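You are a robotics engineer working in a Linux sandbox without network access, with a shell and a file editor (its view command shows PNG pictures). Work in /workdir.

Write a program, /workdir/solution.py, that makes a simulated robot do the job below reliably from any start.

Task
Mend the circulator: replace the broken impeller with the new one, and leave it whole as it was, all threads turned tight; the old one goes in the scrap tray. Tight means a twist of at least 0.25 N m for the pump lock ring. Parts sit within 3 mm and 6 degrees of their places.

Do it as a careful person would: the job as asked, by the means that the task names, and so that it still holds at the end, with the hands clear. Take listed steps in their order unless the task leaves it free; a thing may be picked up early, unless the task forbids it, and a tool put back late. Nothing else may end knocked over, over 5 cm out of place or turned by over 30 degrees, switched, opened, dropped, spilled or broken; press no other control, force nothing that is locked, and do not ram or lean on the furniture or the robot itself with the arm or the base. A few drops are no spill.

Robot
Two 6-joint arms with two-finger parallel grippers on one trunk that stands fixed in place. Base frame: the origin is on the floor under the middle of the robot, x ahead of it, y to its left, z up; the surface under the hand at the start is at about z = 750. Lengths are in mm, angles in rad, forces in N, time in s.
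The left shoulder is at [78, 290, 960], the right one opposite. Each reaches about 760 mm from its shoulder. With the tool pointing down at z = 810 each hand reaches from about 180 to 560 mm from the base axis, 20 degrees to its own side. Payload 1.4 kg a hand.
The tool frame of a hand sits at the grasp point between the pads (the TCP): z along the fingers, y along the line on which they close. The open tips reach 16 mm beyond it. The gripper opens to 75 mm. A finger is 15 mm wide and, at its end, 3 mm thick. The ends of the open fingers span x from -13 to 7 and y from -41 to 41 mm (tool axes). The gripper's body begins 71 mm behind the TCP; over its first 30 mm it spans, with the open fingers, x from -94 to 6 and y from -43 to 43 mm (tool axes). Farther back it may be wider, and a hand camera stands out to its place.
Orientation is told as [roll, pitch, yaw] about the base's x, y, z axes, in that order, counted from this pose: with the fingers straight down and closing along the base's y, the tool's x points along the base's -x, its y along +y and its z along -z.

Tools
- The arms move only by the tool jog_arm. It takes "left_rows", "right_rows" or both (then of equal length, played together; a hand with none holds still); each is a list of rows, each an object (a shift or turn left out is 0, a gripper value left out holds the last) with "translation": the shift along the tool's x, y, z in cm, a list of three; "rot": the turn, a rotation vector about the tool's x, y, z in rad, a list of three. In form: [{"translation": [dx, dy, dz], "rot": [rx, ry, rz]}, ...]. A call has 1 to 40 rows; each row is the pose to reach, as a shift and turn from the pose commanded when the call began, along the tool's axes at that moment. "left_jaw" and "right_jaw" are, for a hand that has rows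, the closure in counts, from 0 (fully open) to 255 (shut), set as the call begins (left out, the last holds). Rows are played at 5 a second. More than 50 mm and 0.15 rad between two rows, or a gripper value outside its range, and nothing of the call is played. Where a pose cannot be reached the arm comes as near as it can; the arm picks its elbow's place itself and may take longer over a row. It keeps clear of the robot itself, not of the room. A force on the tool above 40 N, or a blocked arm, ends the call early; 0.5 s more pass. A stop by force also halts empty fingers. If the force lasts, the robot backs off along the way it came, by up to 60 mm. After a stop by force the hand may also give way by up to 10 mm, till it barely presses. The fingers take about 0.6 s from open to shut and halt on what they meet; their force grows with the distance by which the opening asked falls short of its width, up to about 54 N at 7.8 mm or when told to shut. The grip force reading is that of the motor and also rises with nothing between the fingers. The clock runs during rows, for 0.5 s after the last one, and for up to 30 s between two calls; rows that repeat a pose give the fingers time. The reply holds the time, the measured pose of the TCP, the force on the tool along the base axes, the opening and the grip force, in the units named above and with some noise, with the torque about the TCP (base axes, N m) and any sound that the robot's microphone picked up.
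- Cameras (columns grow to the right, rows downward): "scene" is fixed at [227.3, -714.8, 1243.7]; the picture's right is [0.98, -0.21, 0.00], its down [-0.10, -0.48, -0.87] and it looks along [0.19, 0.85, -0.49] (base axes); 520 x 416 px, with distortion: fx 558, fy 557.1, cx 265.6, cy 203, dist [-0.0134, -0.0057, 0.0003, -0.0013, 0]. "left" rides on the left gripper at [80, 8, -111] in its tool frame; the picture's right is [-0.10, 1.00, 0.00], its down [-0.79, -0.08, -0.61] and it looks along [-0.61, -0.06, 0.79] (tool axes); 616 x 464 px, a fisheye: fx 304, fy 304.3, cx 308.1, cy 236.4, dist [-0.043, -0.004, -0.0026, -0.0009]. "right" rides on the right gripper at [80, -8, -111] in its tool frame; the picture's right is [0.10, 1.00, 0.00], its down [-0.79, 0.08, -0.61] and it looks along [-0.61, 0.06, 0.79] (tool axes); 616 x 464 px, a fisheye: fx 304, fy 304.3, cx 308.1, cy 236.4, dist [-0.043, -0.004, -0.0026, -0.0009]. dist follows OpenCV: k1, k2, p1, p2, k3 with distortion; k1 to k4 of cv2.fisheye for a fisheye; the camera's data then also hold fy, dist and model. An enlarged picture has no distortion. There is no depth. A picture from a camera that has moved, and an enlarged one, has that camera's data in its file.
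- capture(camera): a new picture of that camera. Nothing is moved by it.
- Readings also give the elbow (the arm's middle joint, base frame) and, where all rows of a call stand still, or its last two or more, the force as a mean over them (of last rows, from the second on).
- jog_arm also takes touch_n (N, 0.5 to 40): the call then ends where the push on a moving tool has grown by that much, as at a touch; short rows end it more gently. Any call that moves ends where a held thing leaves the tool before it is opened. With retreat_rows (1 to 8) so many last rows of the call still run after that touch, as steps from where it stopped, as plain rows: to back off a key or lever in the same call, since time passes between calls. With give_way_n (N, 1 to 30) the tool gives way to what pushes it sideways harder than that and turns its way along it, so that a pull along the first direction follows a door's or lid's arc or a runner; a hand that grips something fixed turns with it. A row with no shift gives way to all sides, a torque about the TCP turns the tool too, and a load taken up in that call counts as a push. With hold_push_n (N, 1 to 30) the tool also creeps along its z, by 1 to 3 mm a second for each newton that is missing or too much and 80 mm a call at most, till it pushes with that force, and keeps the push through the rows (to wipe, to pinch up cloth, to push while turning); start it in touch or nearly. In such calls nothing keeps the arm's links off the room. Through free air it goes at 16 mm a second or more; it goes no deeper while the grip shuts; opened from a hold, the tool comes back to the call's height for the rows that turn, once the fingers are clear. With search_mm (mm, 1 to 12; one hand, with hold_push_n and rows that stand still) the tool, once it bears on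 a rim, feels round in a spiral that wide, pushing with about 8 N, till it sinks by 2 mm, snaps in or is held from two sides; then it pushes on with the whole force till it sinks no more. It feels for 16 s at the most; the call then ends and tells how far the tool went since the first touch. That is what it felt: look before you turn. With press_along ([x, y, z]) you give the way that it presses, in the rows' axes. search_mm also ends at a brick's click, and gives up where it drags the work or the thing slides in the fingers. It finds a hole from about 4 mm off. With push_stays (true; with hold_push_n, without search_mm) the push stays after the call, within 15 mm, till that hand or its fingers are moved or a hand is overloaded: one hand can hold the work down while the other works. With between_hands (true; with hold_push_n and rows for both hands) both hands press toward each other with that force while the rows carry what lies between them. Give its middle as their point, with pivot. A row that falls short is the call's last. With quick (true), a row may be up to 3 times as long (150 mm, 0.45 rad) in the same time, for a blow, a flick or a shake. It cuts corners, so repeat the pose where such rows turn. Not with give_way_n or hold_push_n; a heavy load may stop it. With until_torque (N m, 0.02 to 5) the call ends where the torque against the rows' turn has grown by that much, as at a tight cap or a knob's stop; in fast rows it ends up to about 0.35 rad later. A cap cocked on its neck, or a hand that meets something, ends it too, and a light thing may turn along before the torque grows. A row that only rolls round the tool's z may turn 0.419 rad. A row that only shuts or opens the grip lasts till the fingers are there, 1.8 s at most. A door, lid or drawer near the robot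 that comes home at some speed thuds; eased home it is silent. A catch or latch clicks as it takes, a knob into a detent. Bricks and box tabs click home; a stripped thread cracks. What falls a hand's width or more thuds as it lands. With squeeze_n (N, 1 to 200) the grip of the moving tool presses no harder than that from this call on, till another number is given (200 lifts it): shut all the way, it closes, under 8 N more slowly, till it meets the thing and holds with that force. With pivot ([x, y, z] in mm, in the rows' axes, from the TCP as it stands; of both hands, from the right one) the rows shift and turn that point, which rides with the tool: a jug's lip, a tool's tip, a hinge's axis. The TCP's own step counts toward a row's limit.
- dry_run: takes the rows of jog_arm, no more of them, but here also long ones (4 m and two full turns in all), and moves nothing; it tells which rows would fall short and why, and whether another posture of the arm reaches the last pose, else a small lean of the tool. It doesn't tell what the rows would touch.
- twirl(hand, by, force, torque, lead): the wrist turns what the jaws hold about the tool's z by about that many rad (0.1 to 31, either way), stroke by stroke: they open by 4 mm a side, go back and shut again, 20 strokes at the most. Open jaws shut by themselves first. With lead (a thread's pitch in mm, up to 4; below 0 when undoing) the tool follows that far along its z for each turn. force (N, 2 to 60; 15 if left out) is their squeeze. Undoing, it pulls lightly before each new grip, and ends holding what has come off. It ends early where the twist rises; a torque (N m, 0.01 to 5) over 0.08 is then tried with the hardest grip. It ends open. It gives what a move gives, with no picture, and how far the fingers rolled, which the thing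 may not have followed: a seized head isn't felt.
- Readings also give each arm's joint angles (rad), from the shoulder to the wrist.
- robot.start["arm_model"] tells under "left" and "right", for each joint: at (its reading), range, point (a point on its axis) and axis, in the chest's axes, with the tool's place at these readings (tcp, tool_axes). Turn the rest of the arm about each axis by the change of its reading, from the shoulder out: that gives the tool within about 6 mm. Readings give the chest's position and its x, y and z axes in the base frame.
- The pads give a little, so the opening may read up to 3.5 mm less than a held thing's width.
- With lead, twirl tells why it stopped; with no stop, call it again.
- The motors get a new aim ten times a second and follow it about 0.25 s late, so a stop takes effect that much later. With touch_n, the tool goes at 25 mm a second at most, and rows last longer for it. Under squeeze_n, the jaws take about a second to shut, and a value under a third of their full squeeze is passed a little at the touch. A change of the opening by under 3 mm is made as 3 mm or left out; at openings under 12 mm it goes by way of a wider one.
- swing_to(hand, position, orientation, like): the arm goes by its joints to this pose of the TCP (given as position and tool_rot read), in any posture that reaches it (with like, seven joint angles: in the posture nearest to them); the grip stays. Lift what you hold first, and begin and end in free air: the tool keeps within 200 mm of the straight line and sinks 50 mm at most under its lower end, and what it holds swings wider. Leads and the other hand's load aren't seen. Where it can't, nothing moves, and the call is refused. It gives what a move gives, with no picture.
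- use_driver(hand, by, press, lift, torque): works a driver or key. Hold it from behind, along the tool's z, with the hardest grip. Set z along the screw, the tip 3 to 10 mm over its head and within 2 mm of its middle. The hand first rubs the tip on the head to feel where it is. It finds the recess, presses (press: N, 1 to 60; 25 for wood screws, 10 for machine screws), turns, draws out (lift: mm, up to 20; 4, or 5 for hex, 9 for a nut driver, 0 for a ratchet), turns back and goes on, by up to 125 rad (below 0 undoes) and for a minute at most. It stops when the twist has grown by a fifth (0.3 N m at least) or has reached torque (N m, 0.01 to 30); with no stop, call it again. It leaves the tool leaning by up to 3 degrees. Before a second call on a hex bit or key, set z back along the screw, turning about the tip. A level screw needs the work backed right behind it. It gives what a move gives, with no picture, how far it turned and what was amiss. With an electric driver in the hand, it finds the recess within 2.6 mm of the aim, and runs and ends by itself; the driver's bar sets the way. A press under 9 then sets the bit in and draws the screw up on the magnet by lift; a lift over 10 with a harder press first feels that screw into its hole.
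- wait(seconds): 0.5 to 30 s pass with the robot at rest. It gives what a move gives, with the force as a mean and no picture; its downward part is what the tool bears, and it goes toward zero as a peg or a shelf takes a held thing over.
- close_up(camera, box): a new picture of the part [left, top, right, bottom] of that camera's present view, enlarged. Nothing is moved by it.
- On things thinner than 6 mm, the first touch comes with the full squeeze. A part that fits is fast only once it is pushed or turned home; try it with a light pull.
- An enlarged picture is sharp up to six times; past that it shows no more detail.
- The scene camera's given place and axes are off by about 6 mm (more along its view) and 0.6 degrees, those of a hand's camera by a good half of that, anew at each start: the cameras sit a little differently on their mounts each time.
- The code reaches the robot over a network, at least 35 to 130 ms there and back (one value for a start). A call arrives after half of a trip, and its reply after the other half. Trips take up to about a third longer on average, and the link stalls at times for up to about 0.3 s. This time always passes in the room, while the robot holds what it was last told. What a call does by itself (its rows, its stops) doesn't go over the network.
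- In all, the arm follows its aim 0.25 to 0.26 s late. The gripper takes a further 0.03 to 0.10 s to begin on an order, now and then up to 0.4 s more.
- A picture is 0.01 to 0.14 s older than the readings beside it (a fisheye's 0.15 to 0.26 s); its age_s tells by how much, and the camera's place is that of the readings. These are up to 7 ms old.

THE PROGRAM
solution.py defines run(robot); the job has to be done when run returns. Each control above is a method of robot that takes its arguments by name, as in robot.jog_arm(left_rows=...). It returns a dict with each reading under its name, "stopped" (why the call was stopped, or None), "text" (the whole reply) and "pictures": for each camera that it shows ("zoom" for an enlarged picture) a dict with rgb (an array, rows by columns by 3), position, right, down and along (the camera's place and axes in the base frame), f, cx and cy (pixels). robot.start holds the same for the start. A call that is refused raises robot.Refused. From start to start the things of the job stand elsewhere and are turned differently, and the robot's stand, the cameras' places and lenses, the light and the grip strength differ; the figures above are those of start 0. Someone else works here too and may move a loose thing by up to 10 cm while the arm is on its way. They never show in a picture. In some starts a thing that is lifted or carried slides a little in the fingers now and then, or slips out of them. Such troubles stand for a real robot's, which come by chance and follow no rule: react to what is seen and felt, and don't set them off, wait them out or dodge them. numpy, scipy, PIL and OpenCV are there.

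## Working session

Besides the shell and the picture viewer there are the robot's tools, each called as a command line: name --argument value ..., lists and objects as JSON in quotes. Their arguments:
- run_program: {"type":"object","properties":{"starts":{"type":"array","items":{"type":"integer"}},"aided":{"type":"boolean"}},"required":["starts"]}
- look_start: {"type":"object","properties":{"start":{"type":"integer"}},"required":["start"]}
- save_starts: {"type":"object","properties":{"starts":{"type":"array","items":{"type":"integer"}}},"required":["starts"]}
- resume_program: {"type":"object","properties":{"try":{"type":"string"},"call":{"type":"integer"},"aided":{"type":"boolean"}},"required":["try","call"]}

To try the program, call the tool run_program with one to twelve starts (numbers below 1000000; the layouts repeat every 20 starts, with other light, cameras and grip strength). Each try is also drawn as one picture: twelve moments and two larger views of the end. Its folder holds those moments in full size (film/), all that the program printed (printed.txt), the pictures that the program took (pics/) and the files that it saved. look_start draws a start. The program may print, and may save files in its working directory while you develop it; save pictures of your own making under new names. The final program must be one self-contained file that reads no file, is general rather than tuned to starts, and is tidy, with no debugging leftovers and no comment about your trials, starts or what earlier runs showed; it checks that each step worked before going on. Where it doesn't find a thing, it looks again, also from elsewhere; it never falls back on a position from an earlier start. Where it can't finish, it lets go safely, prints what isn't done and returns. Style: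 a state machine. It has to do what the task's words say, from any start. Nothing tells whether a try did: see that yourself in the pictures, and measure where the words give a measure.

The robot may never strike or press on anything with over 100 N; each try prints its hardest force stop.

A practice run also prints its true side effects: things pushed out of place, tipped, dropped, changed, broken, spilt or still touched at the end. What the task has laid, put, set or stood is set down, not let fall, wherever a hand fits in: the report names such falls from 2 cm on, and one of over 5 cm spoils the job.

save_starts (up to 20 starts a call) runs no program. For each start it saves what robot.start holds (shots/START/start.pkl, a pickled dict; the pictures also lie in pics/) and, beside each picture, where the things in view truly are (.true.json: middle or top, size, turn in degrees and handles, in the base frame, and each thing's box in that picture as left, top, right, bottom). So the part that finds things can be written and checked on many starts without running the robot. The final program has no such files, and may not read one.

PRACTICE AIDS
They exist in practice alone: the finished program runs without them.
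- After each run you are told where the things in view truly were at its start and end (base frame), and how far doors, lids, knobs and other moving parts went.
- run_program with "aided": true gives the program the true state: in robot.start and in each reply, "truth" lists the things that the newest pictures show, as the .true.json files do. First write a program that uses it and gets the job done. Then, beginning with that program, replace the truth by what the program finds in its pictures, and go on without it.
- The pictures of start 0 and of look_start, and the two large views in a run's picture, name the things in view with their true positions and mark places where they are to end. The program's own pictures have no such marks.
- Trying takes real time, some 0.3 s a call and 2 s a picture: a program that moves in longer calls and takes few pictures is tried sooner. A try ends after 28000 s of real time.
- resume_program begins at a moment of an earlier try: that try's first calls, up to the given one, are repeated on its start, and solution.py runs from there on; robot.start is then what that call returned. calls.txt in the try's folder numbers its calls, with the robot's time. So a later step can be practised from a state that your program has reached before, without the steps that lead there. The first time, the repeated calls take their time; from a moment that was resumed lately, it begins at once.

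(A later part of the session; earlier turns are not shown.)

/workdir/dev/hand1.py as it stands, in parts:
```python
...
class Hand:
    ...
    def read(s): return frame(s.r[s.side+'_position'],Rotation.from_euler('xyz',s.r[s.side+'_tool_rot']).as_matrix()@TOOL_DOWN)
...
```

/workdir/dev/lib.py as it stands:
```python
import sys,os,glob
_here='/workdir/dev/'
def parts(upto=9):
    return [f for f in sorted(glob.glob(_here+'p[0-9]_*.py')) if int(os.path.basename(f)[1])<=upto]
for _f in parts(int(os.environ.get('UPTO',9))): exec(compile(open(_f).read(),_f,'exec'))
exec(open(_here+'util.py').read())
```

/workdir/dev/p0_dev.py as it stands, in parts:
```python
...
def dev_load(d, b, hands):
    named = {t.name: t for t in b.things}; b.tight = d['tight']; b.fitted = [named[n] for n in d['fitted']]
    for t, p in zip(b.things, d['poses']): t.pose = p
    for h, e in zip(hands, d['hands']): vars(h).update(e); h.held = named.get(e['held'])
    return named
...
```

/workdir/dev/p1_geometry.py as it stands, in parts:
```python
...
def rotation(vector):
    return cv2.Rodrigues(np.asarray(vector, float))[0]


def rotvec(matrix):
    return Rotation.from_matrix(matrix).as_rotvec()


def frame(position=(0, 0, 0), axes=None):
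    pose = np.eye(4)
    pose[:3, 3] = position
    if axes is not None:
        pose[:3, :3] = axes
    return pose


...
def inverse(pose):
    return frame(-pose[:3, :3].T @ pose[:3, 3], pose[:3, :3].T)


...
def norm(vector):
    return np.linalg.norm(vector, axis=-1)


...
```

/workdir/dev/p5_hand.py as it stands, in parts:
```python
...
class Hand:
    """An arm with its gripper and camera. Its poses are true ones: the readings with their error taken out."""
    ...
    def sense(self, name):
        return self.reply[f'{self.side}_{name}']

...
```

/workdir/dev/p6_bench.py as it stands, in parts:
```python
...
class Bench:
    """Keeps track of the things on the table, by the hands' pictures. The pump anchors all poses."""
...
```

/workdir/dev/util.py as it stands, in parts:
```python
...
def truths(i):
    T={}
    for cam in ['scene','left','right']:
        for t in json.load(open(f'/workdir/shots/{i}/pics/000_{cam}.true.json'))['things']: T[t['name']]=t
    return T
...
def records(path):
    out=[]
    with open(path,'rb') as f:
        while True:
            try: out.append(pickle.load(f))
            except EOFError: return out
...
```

```bash
cd /workdir; cat > /tmp/t22.py <<'E'
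exec(open('/workdir/dev/lib.py').read())
for run in sorted(glob.glob('/workdir/runs/018_*')):
    looks=records(run+'/looks.pkl');D={'left':[],'right':[]}
    for a,c in zip(looks,looks[1:]):
        if a['thing']=='pump' and c['thing']!='pump' and a['hands'][0]['side']==c['hands'][0]['side'] and c['calls']-a['calls']<=1:
            b=Bench();h=Hand.__new__(Hand);dev_load(c,b,[h])
            T=truths(int(run.split('start')[-1]))['circulator motor'];true=frame((*T['centre'][:2],750),rotation([0,0,np.radians(T['yaw'])]))
            G=true@inverse(b.pump.pose);tp=G@h.pose;rd=h.reading
            row=(np.array(h.sense('tool_rot')),np.array(h.sense('position')),(tp-rd)[:3,3],np.degrees(rotvec(tp[:3,:3]@rd[:3,:3].T)),np.degrees(rotvec(rd[:3,:3].T@tp[:3,:3])))
            if not D[h.side] or norm(D[h.side][-1][0]-row[0])>.15: D[h.side].append(row)
    for s,v in D.items():
        for r in v[:9]: print(run[-7:],s[0],'rot',r[0],'pos',r[1].round(0),'tcp err',r[2].round(1),'twist base',r[3].round(1),'tool',r[4].round(1))
E
python3 /tmp/t22.py
```

```text
_start0 l rot [-0.05 -0.31 -0.07] pos [442. -23. 888.] tcp err [-1.   4.7 -2.5] twist base [ 2.1 -0.1 -0. ] tool [-2.   0.1  0.6]
_start0 l rot [-0.03 -0.17  0.04] pos [451. -24. 884.] tcp err [-4.  4. -3.] twist base [ 2.  -0.6 -0.3] tool [-1.9 -0.7  0.7]
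_start0 l rot [-0.05 -0.4   0.05] pos [444. -20. 898.] tcp err [-2.   3.7 -3.1] twist base [ 2.1 -0.3 -0.1] tool [-1.9 -0.4  0.9]
_start0 r rot [ 0.   -0.35 -0.  ] pos [ 301. -140. 1000.] tcp err [-4.7  1.4  2.2] twist base [-0.9 -0.9  1.3] tool [ 0.4 -0.9 -1.5]
_start0 r rot [ 0.   -0.28 -0.7 ] pos [445. -14. 875.] tcp err [-2.5  0.2 -0.5] twist base [-0.7 -0.6  1.4] tool [-0.3 -0.9 -1.3]
_start0 r rot [ 0.02 -0.3  -0.  ] pos [443. -16. 913.] tcp err [-3.7  0.  -0.2] twist base [-0.9 -0.8  1.7] tool [ 0.3 -0.8 -1.9]
_start0 r rot [ 0.02 -0.31  1.29] pos [448. -21. 913.] tcp err [-0.8 -1.2 -0.2] twist base [-0.5 -1.4  1.4] tool [ 1.   0.2 -1.8]
_start0 r rot [ 0.01 -0.27 -0.  ] pos [444. -17. 906.] tcp err [-3.6  0.2 -0.7] twist base [-0.7 -0.8  1.6] tool [ 0.2 -0.8 -1.8]
_start0 r rot [-0.   -0.28 -0.71] pos [445. -17. 881.] tcp err [-3.3  0.6 -0.6] twist base [-0.7 -0.7  1.4] tool [-0.3 -1.  -1.3]
_start0 r rot [ 0.01 -0.31  1.3 ] pos [448. -21. 910.] tcp err [-0.8 -0.7 -0.4] twist base [-0.6 -1.3  1.5] tool [ 0.9  0.2 -1.8]
_start0 r rot [-0.02 -0.28 -0.7 ] pos [443. -16. 901.] tcp err [-3.6  0.8 -1.7] twist base [-0.8 -0.6  1.4] tool [-0.2 -1.  -1.4]
_start0 r rot [ 0.01 -0.3  -0.  ] pos [445. -16. 911.] tcp err [-3.4  1.4 -1.4] twist base [-0.8 -0.7  1.6] tool [ 0.2 -0.7 -1.8]
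start15 l rot [-0.07 -0.23  0.04] pos [328. -29. 913.] tcp err [ 3.7 14.4 -4.6] twist base [4.7 0.9 0.3] tool [-4.7  0.8  0.7]
start15 l rot [-0.01 -0.28 -1.27] pos [328. -27. 879.] tcp err [ 4.5 16.2 -4.4] twist base [4.8 0.9 0.5] tool [-0.7  4.9 -0.3]
start15 l rot [-0.1  -0.21  0.1 ] pos [323. -35. 918.] tcp err [ 6.1 17.  -5.3] twist base [ 4.6  0.6 -2.6] tool [-4.   0.5  3.5]
start15 l rot [-0.07 -0.14  1.  ] pos [326. -35. 917.] tcp err [ 7.4 13.9 -4.7] twist base [ 5.3  0.4 -2.9] tool [-2.8 -4.   3.6]
start15 l rot [-0.02 -0.27 -1.2 ] pos [321. -28. 904.] tcp err [ 8.1 19.3 -4.6] twist base [ 4.9  0.8 -2.4] tool [-0.3  4.9  2.5]
start15 l rot [-0.1  -0.21  0.09] pos [323. -36. 918.] tcp err [ 5.  15.6 -5.2] twist base [ 4.8  0.8 -2.8] tool [-4.1  0.7  3.7]
start15 l rot [-0.05 -0.14  1.  ] pos [326. -32. 888.] tcp err [ 7.2 14.4 -4.3] twist base [ 4.9  0.8 -3.1] tool [-2.9 -3.5  3.7]
start15 l rot [-0.08 -0.23 -0.09] pos [324. -32. 862.] tcp err [ 6.3 16.3 -4.8] twist base [ 4.7  0.8 -2.8] tool [-3.9  1.5  3.6]
start15 l rot [-0.07 -0.23 -0.26] pos [325. -29. 908.] tcp err [ 5.6 16.2 -4.9] twist base [ 4.9  0.7 -2.4] tool [-3.9  2.1  3.2]
start15 r rot [ 0.   -0.34 -0.  ] pos [ 300. -140.  999.] tcp err [-5.  -6.  -1.8] twist base [-1.4  1.4  2.3] tool [ 0.6  1.4 -2.7]
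_start4 l rot [-0.03 -0.18  0.08] pos [370.  -5. 907.] tcp err [-0.7  0.1 -0.8] twist base [ 1.7 -2.1 -0.3] tool [-1.4 -2.2  0.7]
_start4 l rot [-0.05 -0.21 -1.23] pos [371.   8. 873.] tcp err [ 0.6  0.8 -0.6] twist base [ 1.4 -2.1 -0.3] tool [-2.3  0.7  0.8]
_start4 l rot [-0.03 -0.17  0.08] pos [370.   2. 911.] tcp err [-1.4  0.4 -0.8] twist base [ 1.6 -2.4 -0.4] tool [-1.3 -2.5  0.7]
_start4 l rot [ 0.01 -0.16  1.17] pos [375.   4. 914.] tcp err [-0.4 -2.6 -0.7] twist base [ 2.  -2.1 -0.8] tool [ 1.2 -2.7  0.5]
_start4 l rot [-0.04 -0.19 -1.21] pos [370.   9. 901.] tcp err [ 0.1  0.5 -0.6] twist base [ 1.4 -2.  -0.4] tool [-2.3  0.6  0.9]
_start4 l rot [-0.03 -0.17  0.07] pos [371.   2. 913.] tcp err [-2.  -1.2 -0.8] twist base [ 1.6 -2.  -0.6] tool [-1.3 -2.1  0.9]
_start4 l rot [ 0.02 -0.16  1.17] pos [376.   2. 884.] tcp err [-0.4 -2.6 -0.6] twist base [ 1.6 -1.6 -0.9] tool [ 1.  -2.1  0.7]
_start4 l rot [-0.03 -0.17 -0.01] pos [369.   2. 856.] tcp err [-1.3 -0.2 -0.7] twist base [ 1.6 -2.  -0.6] tool [-1.5 -1.9  0.9]
_start4 l rot [-0.02 -0.16 -0.18] pos [373.   6. 902.] tcp err [-1.3 -0.2 -1.1] twist base [ 1.7 -2.1 -0.5] tool [-2.  -1.7  0.8]
_start4 r rot [ 0.   -0.35  0.  ] pos [ 300. -140.  999.] tcp err [-0.4 -4.4  0.1] twist base [-3.8 -1.9  3.6] tool [ 2.4 -1.9 -4.7]
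_start4 r rot [ 0.07 -0.17 -0.01] pos [379.   1. 895.] tcp err [-0.1 -3.4 -0.7] twist base [-3.4 -2.4  3.8] tool [ 2.7 -2.1 -4.5]
_start5 l rot [-0.01 -0.42 -0.08] pos [494.  60. 900.] tcp err [-4.5 -8.   6.3] twist base [ 0.3 -4.3 -0.6] tool [-0.4 -4.3  0.9]
_start5 l rot [-0.08 -0.49 -1.36] pos [485.  50. 872.] tcp err [-0.1 -5.9  2.9] twist base [ 0.5 -4.2 -0.7] tool [-3.4 -0.2  2.6]
_start5 l rot [-0.03 -0.34 -0.28] pos [486.  39. 906.] tcp err [-4.7 -7.   4.8] twist base [ 0.1 -4.6 -0.6] tool [-1.1 -4.4  1.2]
_start5 l rot [-0.02 -0.43 -0.09] pos [500.  30. 880.] tcp err [-3.5 -6.8  6.4] twist base [ 0.3 -4.2 -0.4] tool [-0.4 -4.1  0.7]
_start5 l rot [-0.06 -0.37 -0.36] pos [553.  40. 877.] tcp err [  4.6 -13.7  24.3] twist base [-1.2 -7.6 -0.6] tool [-1.2 -7.5  1.6]
_start5 r rot [-0.   -0.35 -0.  ] pos [ 298. -140.  998.] tcp err [-2.2 -3.6 -1.1] twist base [ 0.1  0.5 -5.8] tool [1.9 0.5 5.5]
_start5 r rot [-0.   -0.51  0.3 ] pos [463.  54. 894.] tcp err [-1.3 -6.5 -4.7] twist base [ 0.6  1.3 -5.5] tool [1.9 1.1 5.3]
```

```bash
cd /workdir; grep -h "search_mm" runs/01[678]_*/log.txt | cut -c1-520 | head -40
```

```text
      #220 t354 l 2 {'hold_push_n': 12, 'search_mm': 3} at [454.7 -25.9 849.8] miss [ -1.4   2.1 -20.1] [ 0.6  2.1 -0.5] F [1.7, -1.2, 0.6] T [0.0, 0.03, 0.0] gap 12.9 lee 0.21 the left tool went since the first touch: [-0.9, 0.2, -15.3] stopped in row 2 (left hand): it sank and bears again, or is held from two sides; the commanded pose is now the measured one
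      #244 t379 l 2 {'hold_push_n': 12, 'search_mm': 3} at [455.4 -25.7 847. ] miss [ -0.7   1.7 -18.3] [ 0.3  1.6 -0.6] F [0.3, -0.8, 1.2] T [-0.02, 0.06, -0.01] gap 12.9 lee 0.19 the left tool went since the first touch: [-1.0, 0.4, -15.3] stopped in row 2 (left hand): it sank and bears again, or is held from two sides; the commanded pose is now the measured one
      #268 t417 l 2 {'hold_push_n': 12, 'search_mm': 3} at [457.2 -29.1 863.2] miss [ 2.1 -1.3 -1.4] [-1.8 -2.7 -0.3] F [-1.2, 2.1, 8.9] T [0.1, 0.1, -0.01] gap 12.8 lee 0.30 the left tool went since the first touch: [0.3, -0.5, 0.4]
      #291 t438 l 2 {'hold_push_n': 12, 'search_mm': 3} at [455.9 -25.5 846.3] miss [ -0.8  -0.3 -16.9] [ 0.2  1.5 -0.7] F [0.6, 0.7, 0.1] T [0.02, 0.02, 0.01] gap 12.9 lee 0.17 the left tool went since the first touch: [-1.4, -0.1, -15.9] stopped in row 2 (left hand): it sank and bears again, or is held from two sides; the commanded pose is now the measured one
      #316 t475 l 2 {'hold_push_n': 12, 'search_mm': 3} at [457.9 -24.5 842.4] miss [  1.6   0.2 -21.9] [ 0.4  1.8 -0.3] F [-4.3, 3.0, 8.0] T [-0.09, -0.05, -0.01] gap 12.8 lee 0.18 the left tool went since the first touch: [0.2, -0.2, -0.7]
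      #395 t582 r 2 {'hold_push_n': 12, 'search_mm': 3} at [457.  -29.6 854. ] miss [ 1.2 -0.3 -1.9] [ 4.8 -3.9 -0.7] F [-1.4, -1.2, 8.5] T [0.06, 0.19, 0.04] gap 58.4 lee 0.49 the right tool went since the first touch: [0.2, -1.1, 0.6]
      #418 t617 r 2 {'hold_push_n': 12, 'search_mm': 3} at [454.2 -26.8 848. ] miss [-0.5  3.2 -7.8] [-0.6  0.4 -1.2] F [-6.4, -3.7, 8.7] T [0.02, -0.5, 0.0] gap 58.4 lee 0.46 the right tool went since the first touch: [-1.6, -0.4, -5.1]
      #249 t384 l 2 {'hold_push_n': 12, 'search_mm': 3} at [339.  -16.4 850.8] miss [ 3.1 -1.7 -5.4] [ 0.2 -0.8 -0.3] F [-1.5, 0.9, 8.8] T [0.0, -0.15, 0.01] gap 25.5 lee 0.56 the left tool went since the first touch: [3.5, -0.4, -4.3]
      #203 t357 l 2 {'hold_push_n': 12, 'search_mm': 3} at [388.   -7.8 843.3] miss [ 0.8  0.  -2.1] [-0.6 -0.3 -1.2] F [-1.5, 0.5, 8.7] T [0.02, -0.11, 0.04] gap 12.8 lee 0.51 the left tool went since the first touch: [0.3, 0.1, -0.7]
      #227 t378 l 2 {'hold_push_n': 12, 'search_mm': 3} at [465.5  57.5 848.1] miss [  0.4   0.1 -14.5] [ 0.2  3.6 -1.8] F [0.6, 0.0, -0.1] T [-0.03, -0.07, -0.02] gap 12.9 lee 0.36 the left tool went since the first touch: [-1.0, -0.5, -14.9] stopped in row 2 (left hand): it sank and bears again, or is held from two sides; the commanded pose is now the measured one
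      #250 t400 l 2 {'hold_push_n': 12, 'search_mm': 3} at [488.   48.3 860.9] miss [19.7 -7.5 -2.6] [-0.6 -2.2 -0.3] F [0.7, -1.2, -0.6] T [0.01, -0.01, -0.01] gap 12.9 lee 0.36 the left tool went since the first touch: [10.3, -3.6, -3.1] stopped in row 2 (left hand): it sank and bears again, or is held from two sides; the commanded pose is now the measured one
      #275 t422 l 2 {'hold_push_n': 12, 'search_mm': 3} at [488.7  44.5 860.7] miss [23.  -9.7 -3. ] [-0.7 -2.9 -0.3] F [0.5, -0.6, 0.3] T [0.0, 0.01, 0.0] gap 12.9 lee 0.39 the left tool went since the first touch: [12.8, -5.4, -3.2] stopped in row 2 (left hand): it sank and bears again, or is held from two sides; the commanded pose is now the measured one
      #298 t452 l 2 {'hold_push_n': 12, 'search_mm': 3} at [464.2  55.9 845.7] miss [ -0.5  -0.7 -16. ] [ 0.6  2.7 -0.9] F [0.3, -1.0, -2.1] T [-0.03, -0.08, 0.01] gap 12.9 lee 0.40 the left tool went since the first touch: [-1.0, -0.2, -16.2] stopped in row 2 (left hand): it sank and bears again, or is held from two sides; the commanded pose is now the measured one
      #323 t474 l 2 {'hold_push_n': 12, 'search_mm': 3} at [488.4  48.5 861.1] miss [21.1 -8.5 -2.6] [-0.4 -2.3 -0.4] F [0.2, -0.4, 0.6] T [0.0, 0.0, -0.04] gap 12.9 lee 0.41 the left tool went since the first touch: [9.9, -4.1, -2.9] stopped in row 2 (left hand): it sank and bears again, or is held from two sides; the commanded pose is now the measured one
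      #348 t495 l 2 {'hold_push_n': 12, 'search_mm': 3} at [463.6  56.2 844.8] miss [ -0.1   0.2 -16.6] [ 0.5  2.1 -0.5] F [0.8, -0.2, 0.2] T [-0.01, 0.01, 0.04] gap 12.9 lee 0.42 the left tool went since the first touch: [-0.3, 0.4, -15.7] stopped in row 2 (left hand): it sank and bears again, or is held from two sides; the commanded pose is now the measured one
      #371 t525 l 2 {'hold_push_n': 12, 'search_mm': 3} at [463.8  55.6 844.8] miss [ -0.4  -1.2 -17. ] [ 0.2  2.4 -2.5] F [0.3, -0.6, -1.8] T [-0.02, -0.07, -0.01] gap 12.9 lee 0.43 the left tool went since the first touch: [-1.1, -0.2, -16.9] stopped in row 2 (left hand): it sank and bears again, or is held from two sides; the commanded pose is now the measured one
      #398 t565 l 2 {'hold_push_n': 12, 'search_mm': 3} at [464.5  56.7 842.8] miss [ 1.3  0.  -0.8] [-0.   1.4 -0.8] F [-7.1, 2.2, 7.8] T [0.03, -0.18, 0.02] gap 12.9 lee 0.45 the left tool went since the first touch: [0.1, -0.1, -0.3]
      #423 t597 l 2 {'hold_push_n': 12, 'search_mm': 3} at [463.6  55.9 844.7] miss [ -0.4  -1.  -17.5] [-0.6  2.4 -1. ] F [0.5, 0.3, -1.0] T [0.0, 0.01, 0.01] gap 12.9 lee 0.41 the left tool went since the first touch: [-0.9, -0.1, -16.8] stopped in row 2 (left hand): it sank and bears again, or is held from two sides; the commanded pose is now the measured one
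      #446 t626 l 2 {'hold_push_n': 12, 'search_mm': 3} at [464.6  55.8 845.1] miss [  0.3  -0.3 -16.5] [-0.2  3.1 -2.3] F [0.7, 0.4, -2.6] T [-0.05, -0.06, -0.01] gap 12.9 lee 0.41 the left tool went since the first touch: [-0.9, 0.1, -17.0] stopped in row 2 (left hand): it sank and bears again, or is held from two sides; the commanded pose is now the measured one
      #471 t654 l 2 {'hold_push_n': 12, 'search_mm': 3} at [463.1  54.7 847. ] miss [ -1.3  -0.7 -15.6] [2.9 3.5 0.1] F [1.4, -0.9, -1.2] T [-0.09, -0.12, 0.0] gap 12.9 lee 0.38 the left tool went since the first touch: [-0.1, 0.6, -15.1] stopped in row 2 (left hand): it sank and bears again, or is held from two sides; the commanded pose is now the measured one
      #496 t675 l 2 {'hold_push_n': 12, 'search_mm': 3} at [487.7  47.1 859.4] miss [18.6 -8.3 -3.5] [-0.4 -1.8 -0.3] F [1.1, -0.4, 1.0] T [0.04, 0.04, 0.0] gap 12.9 lee 0.42 the left tool went since the first touch: [7.5, -3.8, -4.0] stopped in row 2 (left hand): it sank and bears again, or is held from two sides; the commanded pose is now the measured one
      #519 t696 l 2 {'hold_push_n': 12, 'search_mm': 3} at [500.9  42.7 858.6] miss [ 32.1 -11.7  -4.1] [-1.9 -3.1 -1. ] F [3.1, -1.9, 1.3] T [0.01, 0.06, -0.01] gap 12.9 lee 0.38 the left tool went since the first touch: [16.4, -4.9, -0.4] stopped in row 2 (left hand): it sank and bears again, or is held from two sides; the commanded pose is now the measured one
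      #542 t722 l 2 {'hold_push_n': 12, 'search_mm': 3} at [513.2  47.5 811.1] miss [ 47.4  -7.6 -52. ] [-1.   0.  -0.4] F [-1.0, 1.6, 2.9] T [-0.02, 0.02, -0.01] gap 12.9 lee 0.37 the left tool went since the first touch: [26.1, 1.7, -47.2]
```

```bash
cd /workdir; for r in 018_start0 018_start15 018_start4; do echo == $r; awk '/^== FIT/{p=1} /^== (CHOOSE|RECOVER)/{if(p)print "--"; p=0} p' runs/$r/log.txt | grep -v "   fit" | sed -e "s/\[('motor'.*('new', \(\[[^)]*\)).*('cover', \(\[[^)]*\)).*('ring', \(\[[^)]*\)).*/new \1 cover \2 ring \3/" | grep -A4 "touch_n\|search" | cut -c1-210 | head -70; done
```

```text
== 018_start0
      #217 t347 l 13 {'touch_n': 4} at [456.2 -28.3 867.5] miss [ 0.1 -0.1 36.5] [ 0.1  0.2 -0.1] F [3.3, -2.3, 0.3] T [0.01, 0.01, -0.01] gap 12.9 lee 0.21 stopped in row 2 (left hand): the force on the tool c
   look new impeller from pump [-2.7  -1.18 90.51] tilt [ 2.02 -0.93] in tool [10.23  0.48 27.71] error [ 6.78 -9.8   0.01] [ 2.03 -0.27 -1.51]
      truth new [447.0, -20.0, 848.0], 142.0, 2 cover [322.0, -93.0, 767.0], -139.0, 0 ring [325.0, 50.0, 758.0], -50.0, 0
      #220 t354 l 2 {'hold_push_n': 12, 'search_mm': 3} at [454.7 -25.9 849.8] miss [ -1.4   2.1 -20.1] [ 0.6  2.1 -0.5] F [1.7, -1.2, 0.6] T [0.0, 0.03, 0.0] gap 12.9 lee 0.21 the left tool went since the firs
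   look new impeller from pump [-0.48  0.24 67.66] tilt [ 3.54 -1.53] in tool [ 6.3   0.06 29.32] error [ 7.29 -9.99 -2.19] [ 2.05 -0.27 -1.59]
      truth new [446.0, -18.0, 830.0], 142.0, 3 cover [322.0, -93.0, 767.0], -139.0, 0 ring [325.0, 50.0, 758.0], -50.0, 0
   TROUBLE the new impeller does not go home
--
--
      #241 t373 l 13 {'touch_n': 4} at [456.3 -26.8 865.1] miss [-0.6 -0.5 34.4] [0. 0. 0.] F [-1.3, 0.5, 0.5] T [0.0, 0.01, 0.01] gap 12.9 lee 0.18 stopped in row 2 (left hand): the force on the tool changed b
   look new impeller from pump [-2.06 -0.31 88.48] tilt [ 2.25 -1.05] in tool [ 8.42  0.78 25.6 ] error [ 7.47 -9.45 -2.49] [ 1.95 -0.28 -1.56]
      truth new [448.0, -19.0, 849.0], 143.0, 3 cover [322.0, -93.0, 767.0], -139.0, 0 ring [325.0, 50.0, 758.0], -50.0, 0
      #244 t379 l 2 {'hold_push_n': 12, 'search_mm': 3} at [455.4 -25.7 847. ] miss [ -0.7   1.7 -18.3] [ 0.3  1.6 -0.6] F [0.3, -0.8, 1.2] T [-0.02, 0.06, -0.01] gap 12.9 lee 0.19 the left tool went since the 
   look new impeller from pump [-0.65  0.39 67.54] tilt [ 3.12 -1.54] in tool [ 5.88 -0.04 29.11] error [ 7.12 -9.78 -2.29] [ 2.01 -0.29 -1.58]
      truth new [446.0, -18.0, 830.0], 142.0, 3 cover [322.0, -93.0, 767.0], -139.0, 0 ring [325.0, 50.0, 758.0], -50.0, 0
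   TROUBLE the new impeller does not go home
--
--
      #264 t397 l 13 {'touch_n': 4} at [457.6 -26.9 865.5] miss [ 0.  -0.6 33.8] [ 0.  -0.1 -0.1] F [2.9, -2.4, 2.2] T [0.03, 0.01, -0.04] gap 12.9 lee 0.23 stopped in row 3 (left hand): the force on the tool c
      #265 t398 l 13 {'touch_n': 4} at [456.  -27.1 864.8] miss [-1.6 -0.2 33.1] [ 0.1  0.1 -0.2] F [-3.4, 3.4, -1.0] T [-0.04, 0.04, -0.02] gap 12.9 lee 0.23 stopped in row 4 (left hand): the force on the tool
   look new impeller from pump [-1.74 -1.71 87.89] tilt [0.18 0.68] in tool [ 7.4   0.68 25.64] error [ 7.77 -9.78 -2.45] [ 2.16 -0.23 -1.42]
      truth new [447.0, -20.0, 848.0], 148.0, 1 cover [322.0, -93.0, 767.0], -139.0, 0 ring [325.0, 50.0, 758.0], -50.0, 0
      #268 t417 l 2 {'hold_push_n': 12, 'search_mm': 3} at [457.2 -29.1 863.2] miss [ 2.1 -1.3 -1.4] [-1.8 -2.7 -0.3] F [-1.2, 2.1, 8.9] T [0.1, 0.1, -0.01] gap 12.8 lee 0.30 the left tool went since the first 
   look new impeller from pump [ 2.56 -3.9  87.4 ] tilt [-2.35  2.78] in tool [ 7.82  0.39 26.48] error [ 8.36 -9.24 -0.68] [ 2.09 -0.37 -1.23]
      truth new [450.0, -22.0, 848.0], 148.0, 3 cover [322.0, -93.0, 767.0], -139.0, 0 ring [325.0, 50.0, 758.0], -50.0, 0
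   TROUBLE the new impeller does not go home
--
--
      #288 t432 l 13 {'touch_n': 4} at [456.4 -25.4 863.1] miss [-1.1  0.4 32.4] [0.1 0.2 0. ] F [-1.0, 0.2, 0.2] T [-0.02, 0.03, -0.03] gap 12.8 lee 0.17 stopped in row 3 (left hand): the force on the tool cha
   look new impeller from pump [-1.74  1.35 86.56] tilt [ 2.11 -1.33] in tool [ 8.22  0.37 25.47] error [ 8.16 -9.76 -2.6 ] [ 2.13 -0.21 -1.43]
      truth new [448.0, -17.0, 847.0], 149.0, 3 cover [322.0, -93.0, 767.0], -139.0, 0 ring [325.0, 50.0, 758.0], -50.0, 0
      #291 t438 l 2 {'hold_push_n': 12, 'search_mm': 3} at [455.9 -25.5 846.3] miss [ -0.8  -0.3 -16.9] [ 0.2  1.5 -0.7] F [0.6, 0.7, 0.1] T [0.02, 0.02, 0.01] gap 12.9 lee 0.17 the left tool went since the fir
   look new impeller from pump [-0.5   0.28 67.52] tilt [ 1.95 -1.44] in tool [ 5.31  0.25 28.78] error [  7.44 -10.9   -2.16] [ 2.22 -0.19 -1.57]
      truth new [446.0, -18.0, 830.0], 148.0, 2 cover [322.0, -93.0, 767.0], -139.0, 0 ring [325.0, 50.0, 758.0], -50.0, 0
   TROUBLE the new impeller does not go home
--
--
      #313 t454 l 12 {'touch_n': 4} at [455.7 -24.9 864.1] miss [-1.   0.3 33.2] [-0.1  0.1 -0. ] F [-1.2, 1.1, 0.0] T [0.02, 0.04, 0.02] gap 12.9 lee 0.19 stopped in row 2 (left hand): the force on the tool ch
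   look new impeller from pump [-1.54  1.17 87.11] tilt [0.28 0.22] in tool [ 7.58  0.34 26.15] error [ 8.8  -8.93 -2.17] [ 2.05 -0.23 -1.35]
      truth new [447.0, -17.0, 848.0], 149.0, 0 cover [322.0, -93.0, 767.0], -139.0, 0 ring [325.0, 50.0, 758.0], -50.0, 0
      #316 t475 l 2 {'hold_push_n': 12, 'search_mm': 3} at [457.9 -24.5 842.4] miss [  1.6   0.2 -21.9] [ 0.4  1.8 -0.3] F [-4.3, 3.0, 8.0] T [-0.09, -0.05, -0.01] gap 12.8 lee 0.18 the left tool went since the
   look new impeller from pump [ 0.37 -0.26 65.3 ] tilt [ 0.81 -0.32] in tool [ 4.66  0.18 28.39] error [  6.83 -10.79  -0.53] [ 2.07 -0.18 -1.7 ]
      truth new [447.0, -19.0, 828.0], 150.0, 0 cover [322.0, -93.0, 767.0], -139.0, 0 ring [325.0, 50.0, 758.0], -50.0, 0
      #319 t477 l 3 {'squeeze_n': 200, 'left_jaw': 167} at [458.8 -26.7 840.7] miss [ 3.  -0.5 -3.4] [ 0.1 -0.4  0.1] F [-3.4, 2.1, 7.5] T [-0.06, -0.05, -0.03] gap 25.6 lee 0.18
      #320 t479 l 6  at [466.8 -31.  870.3] miss [  8.   -4.2 -21.7] [-0.9 -1.4 -0. ] F [-1.6, 1.7, 0.4] T [-0.03, -0.01, -0.03] gap 25.9 lee 0.09
--
      #353 t514 l 9 {'touch_n': 4} at [451.3 -25.9 854.7] miss [ 0.6  0.4 10.8] [-0.3 -0.4  0. ] F [-0.3, 0.3, 0.8] T [0.03, -0.01, 0.0] gap 25.7 lee 0.41 stopped in row 9 (left hand): the force on the tool cha
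      #354 t515 l 5 {'touch_n': 4} at [450.5 -25.4 854.6] miss [-0.8  0.5 10.7] [ 0.2  0.1 -0. ] F [-0.6, 0.8, -0.6] T [0.05, 0.02, 0.0] gap 25.7 lee 0.41 stopped in row 4 (left hand): the force on the tool cha
   look cover from pump [-0.25  0.24 74.29] tilt [-0.29  0.28] in tool [ 7.03 -0.13 30.  ] error [  9.49 -10.03  -2.87] [ 2.42  0.07 -1.23]
      truth new [447.0, -18.0, 828.0], 150.0, 0 cover [446.0, -18.0, 841.0], -138.0, 1 ring [325.0, 50.0, 758.0], -50.0, 0
      #357 t518 l 3 {'squeeze_n': 200, 'left_jaw': 85} at [451.7 -26.4 856.2] miss [ 1.1 -1.2  1.6] [-0.3 -0.2 -0. ] F [0.7, -1.9, 0.3] T [0.05, 0.02, -0.01] gap 49.7 lee 0.41
      #358 t519 l 6  at [451.2 -24.9 901.2] miss [-0.5  1.4 -6.8] [0.5 0.4 0. ] F [-0.7, 0.5, 0.2] T [0.06, -0.02, 0.02] gap 49.7 lee 0.33
--
      #392 t563 r 7 {'touch_n': 4} at [455.2 -29.5 855.6] miss [-0.8 -1.2 16.4] [-0.1  0.2 -0.1] F [-0.1, -0.2, 0.1] T [0.01, 0.0, -0.05] gap 58.4 lee 0.40 stopped in row 3 (right hand): the force on the tool c
   look lock ring from pump [ 0.6  -1.16 84.36] tilt [0.3  0.22] in tool [ 3.76 -0.26 21.35] error [ 6.77 -5.97 -0.01] [-0.86 -1.14  0.15]
      truth new [447.0, -18.0, 828.0], 150.0, 0 cover [446.0, -18.0, 841.0], -138.0, 0 ring [447.0, -19.0, 842.0], -39.0, 1
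      #395 t582 r 2 {'hold_push_n': 12, 'search_mm': 3} at [457.  -29.6 854. ] miss [ 1.2 -0.3 -1.9] [ 4.8 -3.9 -0.7] F [-1.4, -1.2, 8.5] T [0.06, 0.19, 0.04] gap 58.4 lee 0.49 the right tool went since the fir
   look lock ring from pump [ 3.32  0.07 84.79] tilt [-2.75 -0.76] in tool [ 4.19 -0.38 20.85] error [ 5.14 -6.76  1.29] [-0.49 -1.62 -0.01]
      truth new [447.0, -18.0, 828.0], 150.0, 0 cover [446.0, -19.0, 841.0], -140.0, 1 ring [450.0, -18.0, 842.0], -40.0, 2
   TROUBLE the lock ring does not go home
--
--
      #415 t598 r 7 {'touch_n': 4} at [454.9 -30.1 855.7] miss [-0.3 -0.2 17.1] [0. 0. 0.] F [-0.6, -0.3, 0.3] T [-0.02, -0.03, -0.02] gap 58.4 lee 0.46 stopped in row 4 (right hand): the force on the tool chan
   look lock ring from pump [-0.36 -1.04 84.72] tilt [0.15 0.01] in tool [ 4.54 -0.09 20.9 ] error [ 5.71 -6.17  0.14] [-0.88 -1.37  0.1 ]
      truth new [447.0, -18.0, 828.0], 150.0, 0 cover [446.0, -19.0, 841.0], -138.0, 0 ring [446.0, -19.0, 842.0], -39.0, 1
      #418 t617 r 2 {'hold_push_n': 12, 'search_mm': 3} at [454.2 -26.8 848. ] miss [-0.5  3.2 -7.8] [-0.6  0.4 -1.2] F [-6.4, -3.7, 8.7] T [0.02, -0.5, 0.0] gap 58.4 lee 0.46 the right tool went since the firs
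   look lock ring from pump [-0.37  0.02 78.62] tilt [-0.16 -0.48] in tool [ 4.72 -0.06 20.2 ] error [ 6.03 -7.71  1.27] [-0.87 -1.47 -0.08]
      truth new [447.0, -18.0, 828.0], 150.0, 0 cover [446.0, -18.0, 841.0], -138.0, 0 ring [446.0, -18.0, 836.0], -41.0, 0
      #421 t622 r 16 {'until_torque': 0.3} at [455.7 -25.5 849.4] miss [ 1.6 -2.3  7. ] [ 0.1 -0.5  1. ] F [-3.3, -3.0, 8.5] T [0.45, -0.36, 0.0] gap 58.4 lee 0.34
      #422 t624 r 3 {'squeeze_n': 200, 'right_jaw': 0} at [456.  -27.  850.7] miss [ 0.3 -1.5  1.3] [ 0.  -0.  -0.1] F [-0.8, -0.3, 0.3] T [-0.01, -0.02, 0.04] gap 75.0 lee 0.34
== 018_start15
      #204 t320 l 12 {'touch_n': 4} at [336.1 -15.3 845.3] miss [-2.3 -0.4 12.5] [ 0.2  0.4 -0.2] F [-1.2, 1.3, 0.8] T [0.01, 0.0, -0.05] gap 13.0 lee 0.59 stopped in row 9 (left hand): the force on the tool ch
      #205 t321 l 6 {'touch_n': 4} at [337.1 -14.3 845.5] miss [ 1.   1.  12.7] [0. 0. 0.] F [-0.1, -0.3, 0.4] T [0.01, 0.05, -0.01] gap 13.0 lee 0.59 stopped in row 4 (left hand): the force on the tool changed
   look new impeller from pump [ 0.4   0.67 65.5 ] tilt [ 0.47 -0.31] in tool [ 4.19  0.16 30.01] error [15.49  1.16 -4.33] [ 4.81  0.79 -5.08]
      truth new [330.0, -17.0, 828.0], -35.0, 0 cover [334.0, 253.0, 767.0], -74.0, 0 ring [320.0, 130.0, 758.0], -50.0, 0
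      #208 t323 l 3 {'squeeze_n': 200, 'left_jaw': 167} at [338.5 -15.2 845.1] miss [ 1.  -1.  -0.7] [-0.3 -0.2 -0. ] F [1.1, 0.5, 1.0] T [-0.02, -0.02, -0.01] gap 26.0 lee 0.59
      #209 t325 l 6  at [338.  -14.3 887.9] miss [-0.5  0.9 -4.1] [0.3 0.2 0. ] F [0.3, 0.5, -0.5] T [-0.01, 0.02, -0.01] gap 26.0 lee 0.53
--
      #246 t365 l 6 {'touch_n': 4} at [335.5 -14.9 857.3] miss [-0.2 -0.2 13. ] [ 0.2  0.1 -0. ] F [-0.1, 0.5, -1.6] T [-0.03, 0.02, 0.02] gap 25.5 lee 0.56 stopped in row 2 (left hand): the force on the tool c
   look cover from pump [ 1.29  0.33 75.87] tilt [ 0.   -0.01] in tool [ 0.94  0.08 30.55] error [15.31  1.33 -4.33] [ 4.81  0.64 -5.01]
      truth new [330.0, -17.0, 828.0], -33.0, 0 cover [327.0, -18.0, 846.0], -74.0, 4 ring [320.0, 130.0, 758.0], -50.0, 0
      #249 t384 l 2 {'hold_push_n': 12, 'search_mm': 3} at [339.  -16.4 850.8] miss [ 3.1 -1.7 -5.4] [ 0.2 -0.8 -0.3] F [-1.5, 0.9, 8.8] T [0.0, -0.15, 0.01] gap 25.5 lee 0.56 the left tool went since the first
   look cover from pump [-0.44 -1.43 74.68] tilt [ 1.02 -0.35] in tool [ 5.89 -0.26 26.81] error [15.48  0.96 -2.97] [ 4.97  0.6  -5.02]
      truth new [330.0, -17.0, 828.0], -33.0, 0 cover [331.0, -18.0, 842.0], -74.0, 1 ring [320.0, 130.0, 758.0], -50.0, 0
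      #252 t386 l 3 {'squeeze_n': 200, 'left_jaw': 85} at [338.2  -9.8 850.9] miss [-1.2  6.5 -1.2] [1.2 0.2 0.2] F [-1.2, 3.7, 9.2] T [-0.15, 0.05, 0.0] gap 49.1 lee 0.56
      #253 t388 l 7  at [338.5 -13.3 883.3] miss [  0.3  -3.5 -24.7] [0.2 0.9 0.1] F [-0.1, 0.0, -0.5] T [-0.03, -0.01, -0.03] gap 49.7 lee 0.50
--
      #289 t422 l 8 {'touch_n': 4} at [337.2 -16.8 849.2] miss [-0.6  0.1 10.3] [-0.1 -0.1 -0.3] F [-2.6, 0.6, -0.4] T [-0.31, -0.57, 0.02] gap 58.2 lee 0.21 stopped in row 5 (left hand): the force on the tool 
      #290 t423 l 5 {'touch_n': 4} at [337.4 -16.5 849.2] miss [ 0.2  0.3 10.3] [0. 0. 0.] F [0.9, -0.3, 0.5] T [-0.04, -0.04, 0.01] gap 58.2 lee 0.21 stopped in row 4 (left hand): the force on the tool changed
   look lock ring from pump [ 0.11 -0.02 78.42] tilt [-0.26 -0.37] in tool [ 1.51 -0.05 20.67] error [18.02  0.8  -3.33] [ 4.8   0.75 -5.25]
      truth new [331.0, -18.0, 828.0], -33.0, 0 cover [330.0, -17.0, 841.0], -74.0, 0 ring [330.0, -17.0, 836.0], 2.0, 0
      #293 t428 l 17 {'until_torque': 0.3} at [339.  -16.3 849.4] miss [ 0.8 -3.9  7.3] [-1.  -0.1  0.7] F [0.6, -1.3, 3.5] T [0.11, 0.08, 0.03] gap 58.2 lee 0.60
      #294 t429 l 3 {'squeeze_n': 200, 'left_jaw': 0} at [338.9 -15.1 846.1] miss [-0.1  1.2 -3.3] [ 0.4  0.3 -0.1] F [0.2, -0.3, -0.6] T [0.03, 0.0, 0.02] gap 74.9 lee 0.60
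== 018_start4
      #199 t338 l 12 {'touch_n': 4} at [387.3  -7.8 845.1] miss [ 0.   0.  12.3] [ 0.   0.2 -0.2] F [0.4, -1.2, -0.3] T [0.0, 0.03, -0.02] gap 12.8 lee 0.50 stopped in row 11 (left hand): the force on the tool 
      #200 t339 l 6 {'touch_n': 4} at [386.9  -8.  845.3] miss [-0.4 -0.2 12.5] [0. 0. 0.] F [0.9, -0.9, -0.6] T [0.01, 0.02, -0.04] gap 12.8 lee 0.50 stopped in row 3 (left hand): the force on the tool changed
   look new impeller from pump [ 0.31  0.33 65.67] tilt [ 0.32 -0.34] in tool [ 5.02 -0.03 29.31] error [  8.55 -17.01  -0.53] [ 1.57 -1.97 -4.12]
      truth new [373.0, 4.0, 828.0], -98.0, 1 cover [268.0, -120.0, 767.0], -113.0, 0 ring [272.0, 103.0, 758.0], 33.0, 0
      #203 t357 l 2 {'hold_push_n': 12, 'search_mm': 3} at [388.   -7.8 843.3] miss [ 0.8  0.  -2.1] [-0.6 -0.3 -1.2] F [-1.5, 0.5, 8.7] T [0.02, -0.11, 0.04] gap 12.8 lee 0.51 the left tool went since the firs
   look new impeller from pump [ 0.78 -0.03 65.17] tilt [ 0.91 -0.14] in tool [ 4.98  0.45 28.98] error [  7.98 -17.27   0.76] [ 1.49 -2.01 -4.2 ]
      truth new [374.0, 4.0, 828.0], -102.0, 0 cover [268.0, -120.0, 767.0], -113.0, 0 ring [272.0, 103.0, 758.0], 33.0, 0
      #206 t360 l 3 {'squeeze_n': 200, 'left_jaw': 167} at [389.5  -9.1 840.2] miss [ 2.  -0.8 -4.4] [ 0.1 -0.1  0.4] F [-1.0, 1.4, 7.6] T [0.12, 0.0, -0.03] gap 25.8 lee 0.51
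      #207 t362 l 6  at [389.3  -8.8 872.5] miss [ -0.2   0.3 -19.5] [0.4 0.4 0.7] F [0.2, 0.0, -0.4] T [-0.02, 0.01, -0.01] gap 25.8 lee 0.47
--
      #240 t399 l 8 {'touch_n': 4} at [382.4  -8.4 854.2] miss [-2.5  0.4 10.8] [ 0.2  0.3 -0. ] F [0.1, 0.3, -1.2] T [-0.04, 0.03, 0.01] gap 25.8 lee 0.49 stopped in row 6 (left hand): the force on the tool ch
      #241 t400 l 5 {'touch_n': 4} at [382.7  -7.9 854.4] miss [ 0.3  0.4 11. ] [ 0.1  0.1 -0.1] F [-1.1, 1.4, -0.8] T [0.02, -0.01, -0.01] gap 25.8 lee 0.49 stopped in row 4 (left hand): the force on the tool 
   look cover from pump [ 0.07  0.76 75.18] tilt [-0.13  0.01] in tool [ 0.93 -0.08 29.56] error [  7.7  -17.45  -0.49] [ 1.48 -2.07 -4.26]
      truth new [374.0, 4.0, 828.0], -102.0, 0 cover [373.0, 4.0, 842.0], -96.0, 1 ring [272.0, 103.0, 758.0], 33.0, 0
      #244 t403 l 3 {'squeeze_n': 200, 'left_jaw': 85} at [385.   -7.7 853.6] miss [ 1.4 -0.6 -0.8] [-0.3 -0.3 -0.1] F [0.9, -0.7, -0.2] T [-0.02, 0.01, 0.0] gap 49.8 lee 0.49
      #245 t405 l 7  at [382.9  -8.  904.5] miss [-2.1 -0.2 -3.5] [ 0.3  0.3 -0.1] F [0.4, 0.3, -0.8] T [-0.02, 0.01, 0.03] gap 49.8 lee 0.41
--
      #278 t440 l 8 {'touch_n': 4} at [385.9 -11.2 849.7] miss [-0.9 -0.5 10.3] [ 0.1  0.2 -0.1] F [-2.6, 1.7, -1.8] T [-0.4, -0.57, 0.03] gap 58.0 lee 0.16 stopped in row 5 (left hand): the force on the tool c
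      #279 t441 l 5 {'touch_n': 4} at [385.8 -11.2 849.6] miss [-0.1  0.  10.2] [ 0.   0.  -0.1] F [-2.8, 1.8, -1.3] T [-0.41, -0.58, 0.02] gap 58.0 lee 0.16 stopped in row 3 (left hand): the force on the tool 
   look lock ring from pump [ 0.31 -0.04 78.36] tilt [ 0.02 -0.38] in tool [ 1.52 -0.3  21.32] error [ 10.26 -18.7   -0.13] [ 1.4  -1.73 -4.52]
      truth new [374.0, 4.0, 828.0], -102.0, 0 cover [373.0, 4.0, 841.0], -96.0, 0 ring [373.0, 4.0, 836.0], 57.0, 0
      #282 t446 l 19 {'until_torque': 0.3} at [387.7  -7.3 848.6] miss [ 0.6 -1.5  6. ] [-0.4  0.2  0.4] F [-0.4, -0.1, 4.2] T [0.01, 0.01, 0.0] gap 57.8 lee 0.51
      #283 t447 l 3 {'squeeze_n': 200, 'left_jaw': 0} at [387.4  -6.8 846.2] miss [-0.3  0.6 -2.4] [-0.1 -0.1 -0.3] F [-0.7, -0.1, 0.2] T [-0.01, 0.02, 0.01] gap 74.8 lee 0.52
```

```bash
cd /workdir; for r in runs/018_* runs/017_*; do echo $r $(grep -o "('motor', [^)]*)" $r/log.txt | sed "s/'motor', //" | uniq | tr -d '\n' | cut -c1-400); grep -h twists $r/log.txt; done; sed -n 14,60p runs/018_start15/log.txt | grep "#" | cut -c1-220
```

```text
runs/018_start0 ([446.0, -18.0, 792.0], -93.0, 0)
   twists [0.0, 0.19, 0.33, 0.45, 0.49, 0.63]
runs/018_start15 ([333.0, -15.0, 792.0], -93.0, 0)([333.0, -15.0, 792.0], -92.0, 0)([332.0, -16.0, 792.0], -92.0, 0)([331.0, -17.0, 792.0], -90.0, 0)([330.0, -17.0, 792.0], -90.0, 0)
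   twists [0.0, 0.22, 0.42, 0.45, 0.58]
runs/018_start4 ([373.0, 4.0, 792.0], -97.0, 0)
   twists [0.0, 0.3, 0.4, 0.54, 0.61]
runs/018_start5 ([486.0, 34.0, 792.0], -87.0, 0)
runs/017_start0 ([446.0, -18.0, 792.0], -93.0, 0)
runs/017_start1 ([476.0, 117.0, 792.0], -82.0, 0)
runs/017_start13 ([437.0, 40.0, 792.0], -94.0, 0)
runs/017_start15 ([333.0, -15.0, 792.0], -93.0, 0)
runs/017_start2 ([453.0, -13.0, 792.0], -97.0, 0)
runs/017_start5 ([486.0, 34.0, 792.0], -87.0, 0)
runs/017_start7 ([387.0, 99.0, 792.0], -97.0, 0)
runs/017_start9 ([477.0, -56.0, 792.0], -75.0, 0)
      #7 t30 l 10  at [339.  -14.9 908.4] miss [ 3.  -0.1  0.4] [-0.  -0.5 -0.2] F [-0.9, 1.3, -0.2] T [-0.01, -0.03, -0.02] gap 74.9 lee 0.50
      #9 t34 l 12  at [337.7 -12.4 906.2] miss [-0.3 -0.5 -1.8] [0.1 0.3 0.5] F [-0.1, 0.4, 0.3] T [0.0, -0.01, 0.01] gap 74.9 lee 0.51
      #10 t35 l 3  at [337.3 -12.2 884.1] miss [-0.8 -0.3  4.6] [-0.1 -0.1  0.1] F [-1.3, 0.3, 0.5] T [0.03, 0.0, 0.03] gap 74.9 lee 0.55
      #11 t36 l 2  at [338.3 -12.4 875.1] miss [ 0.2 -0.5 -0.4] [-0.2 -0.2 -0.2] F [1.2, -0.6, 0.4] T [0.03, 0.01, 0.04] gap 74.9 lee 0.56
      #13 t37 l 2  at [338.3 -11.4 861. ] miss [ 0.1  0.3 -0.4] [ 0.5  0.2 -0. ] F [-0.1, 0.1, 0.3] T [0.02, 0.02, 0.01] gap 74.9 lee 0.57
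      #14 t38 l 2  at [338.4 -11.5 855.5] miss [ 0.3  0.2 -2. ] [-0.1 -0.1 -0. ] F [0.7, -2.5, 0.5] T [0.01, 0.0, 0.03] gap 74.9 lee 0.59
      #16 t40 l 2  at [337.6 -12.2 851.4] miss [-0.6 -0.5  1.8] [-0.4  0.2 -0. ] F [-0.8, 0.3, -0.8] T [-0.02, 0.0, 0.01] gap 74.9 lee 0.59
      #17 t41 l 2  at [337.9 -11.5 844.5] miss [-0.3  0.2 -0.5] [-0.2 -0.3 -0. ] F [-0.2, -0.4, 0.3] T [0.0, 0.03, -0.01] gap 74.9 lee 0.60
      #18 t42 l 2  at [338.  -11.3 841.6] miss [-0.2  0.4 -0.5] [0.  0.1 0. ] F [0.2, 0.4, -0.4] T [0.02, -0.01, 0.01] gap 74.9 lee 0.60
      #19 t44 l 3 {'squeeze_n': 200, 'left_jaw': 255} at [337.7 -10.8 841.7] miss [-0.4  0.4  0.1] [ 0.3  0.3 -0. ] F [-1.5, 0.3, -0.3] T [0.1, -0.43, -0.01] gap 58.5 lee 0.60
      #20 t48 l 18  at [336.1 -14.6 841.2] miss [-0.8  3.8 -1.4] [ 0.8  0.1 -0.2] F [-3.6, 3.1, 0.1] T [-0.49, -0.7, -0.05] gap 58.5 lee 0.17
      #21 t49 l 3 {'squeeze_n': 200, 'left_jaw': 0} at [336.7 -16.2 841.3] miss [ 0.6 -1.6  0.2] [-0.2 -0.   0.1] F [-0.7, -0.5, 0.2] T [0.0, -0.01, -0.01] gap 74.9 lee 0.17
      #22 t54 l 22  at [339.  -10.1 863.3] miss [ 2.  -1.  -1.9] [-0.4 -0.1  0.4] F [0.1, -0.8, 0.2] T [0.01, -0.01, 0.0] gap 74.9 lee 0.58
      #23 t55 l 2  at [336.6 -10.1 860.4] miss [-0.5 -1.   1.2] [-0.1 -0.1  0. ] F [0.8, -0.8, 0.5] T [0.0, 0.01, -0.03] gap 74.9 lee 0.58
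      #24 t56 l 2  at [336.3  -9.  856.7] miss [-0.8  0.1  1.5] [-0.1 -0.1 -0.2] F [-0.1, 0.2, 0.3] T [0.01, 0.03, 0.02] gap 74.9 lee 0.59
      #26 t57 l 2  at [339.7 -11.  850.8] miss [1.4 0.6 0.3] [ 0.1  0.1 -0.2] F [-1.9, 1.6, -0.4] T [-0.02, -0.04, -0.03] gap 74.9 lee 0.59
      #27 t58 l 2  at [339.2 -12.2 847.8] miss [ 1.  -0.6  1.8] [-0.1 -0.1 -0.1] F [0.2, -0.3, -0.4] T [0.04, -0.02, -0.01] gap 74.9 lee 0.59
      #28 t59 l 2  at [337.7 -12.1 842.9] miss [-0.5 -0.5 -0.1] [-0.   0.  -0.2] F [0.3, 0.4, 0.1] T [0.0, -0.02, 0.01] gap 74.9 lee 0.60
      #29 t61 l 3 {'squeeze_n': 200, 'left_jaw': 255} at [337.6 -12.1 842.9] miss [-0.1 -0.  -0. ] [-0.1 -0.1  0.5] F [1.3, -0.1, 0.9] T [0.02, 0.06, 0.05] gap 58.5 lee 0.60
      #30 t65 l 18  at [336.  -14.  842.5] miss [-1.8  3.6 -1.3] [ 0.3  0.2 -0.2] F [-3.4, 3.0, -0.7] T [-0.59, -0.71, 0.02] gap 58.5 lee 0.16
      #31 t66 l 3 {'squeeze_n': 200, 'left_jaw': 0} at [336.9 -15.5 842.4] miss [ 0.9 -1.5 -0. ] [-0.  -0.1  0. ] F [-0.6, 0.8, -0.1] T [0.02, 0.0, -0.03] gap 74.9 lee 0.16
      #32 t71 l 22  at [337.3  -9.3 863.6] miss [ 0.4 -0.9 -2.9] [-0.   0.2  0.4] F [0.0, -0.3, -0.8] T [0.02, 0.01, 0.02] gap 74.9 lee 0.58
      #33 t72 l 2  at [337.1  -9.3 862.6] miss [ 0.2 -0.9  2.1] [0.  0.1 0.2] F [-0.3, 0.4, -0.3] T [0.03, 0.0, 0.01] gap 74.9 lee 0.58
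      #34 t73 l 2  at [336.1  -7.4 856.3] miss [-0.8  1.  -0.2] [-0.1  0.  -0.2] F [-0.4, 0.3, 0.1] T [-0.01, 0.0, 0.04] gap 74.9 lee 0.60
      #36 t74 l 2  at [338.9 -11.6 852.2] miss [0.7 0.  0.8] [-0.2 -0.4 -0.2] F [-1.4, 0.4, 0.0] T [0.0, 0.01, 0.0] gap 74.9 lee 0.59
```

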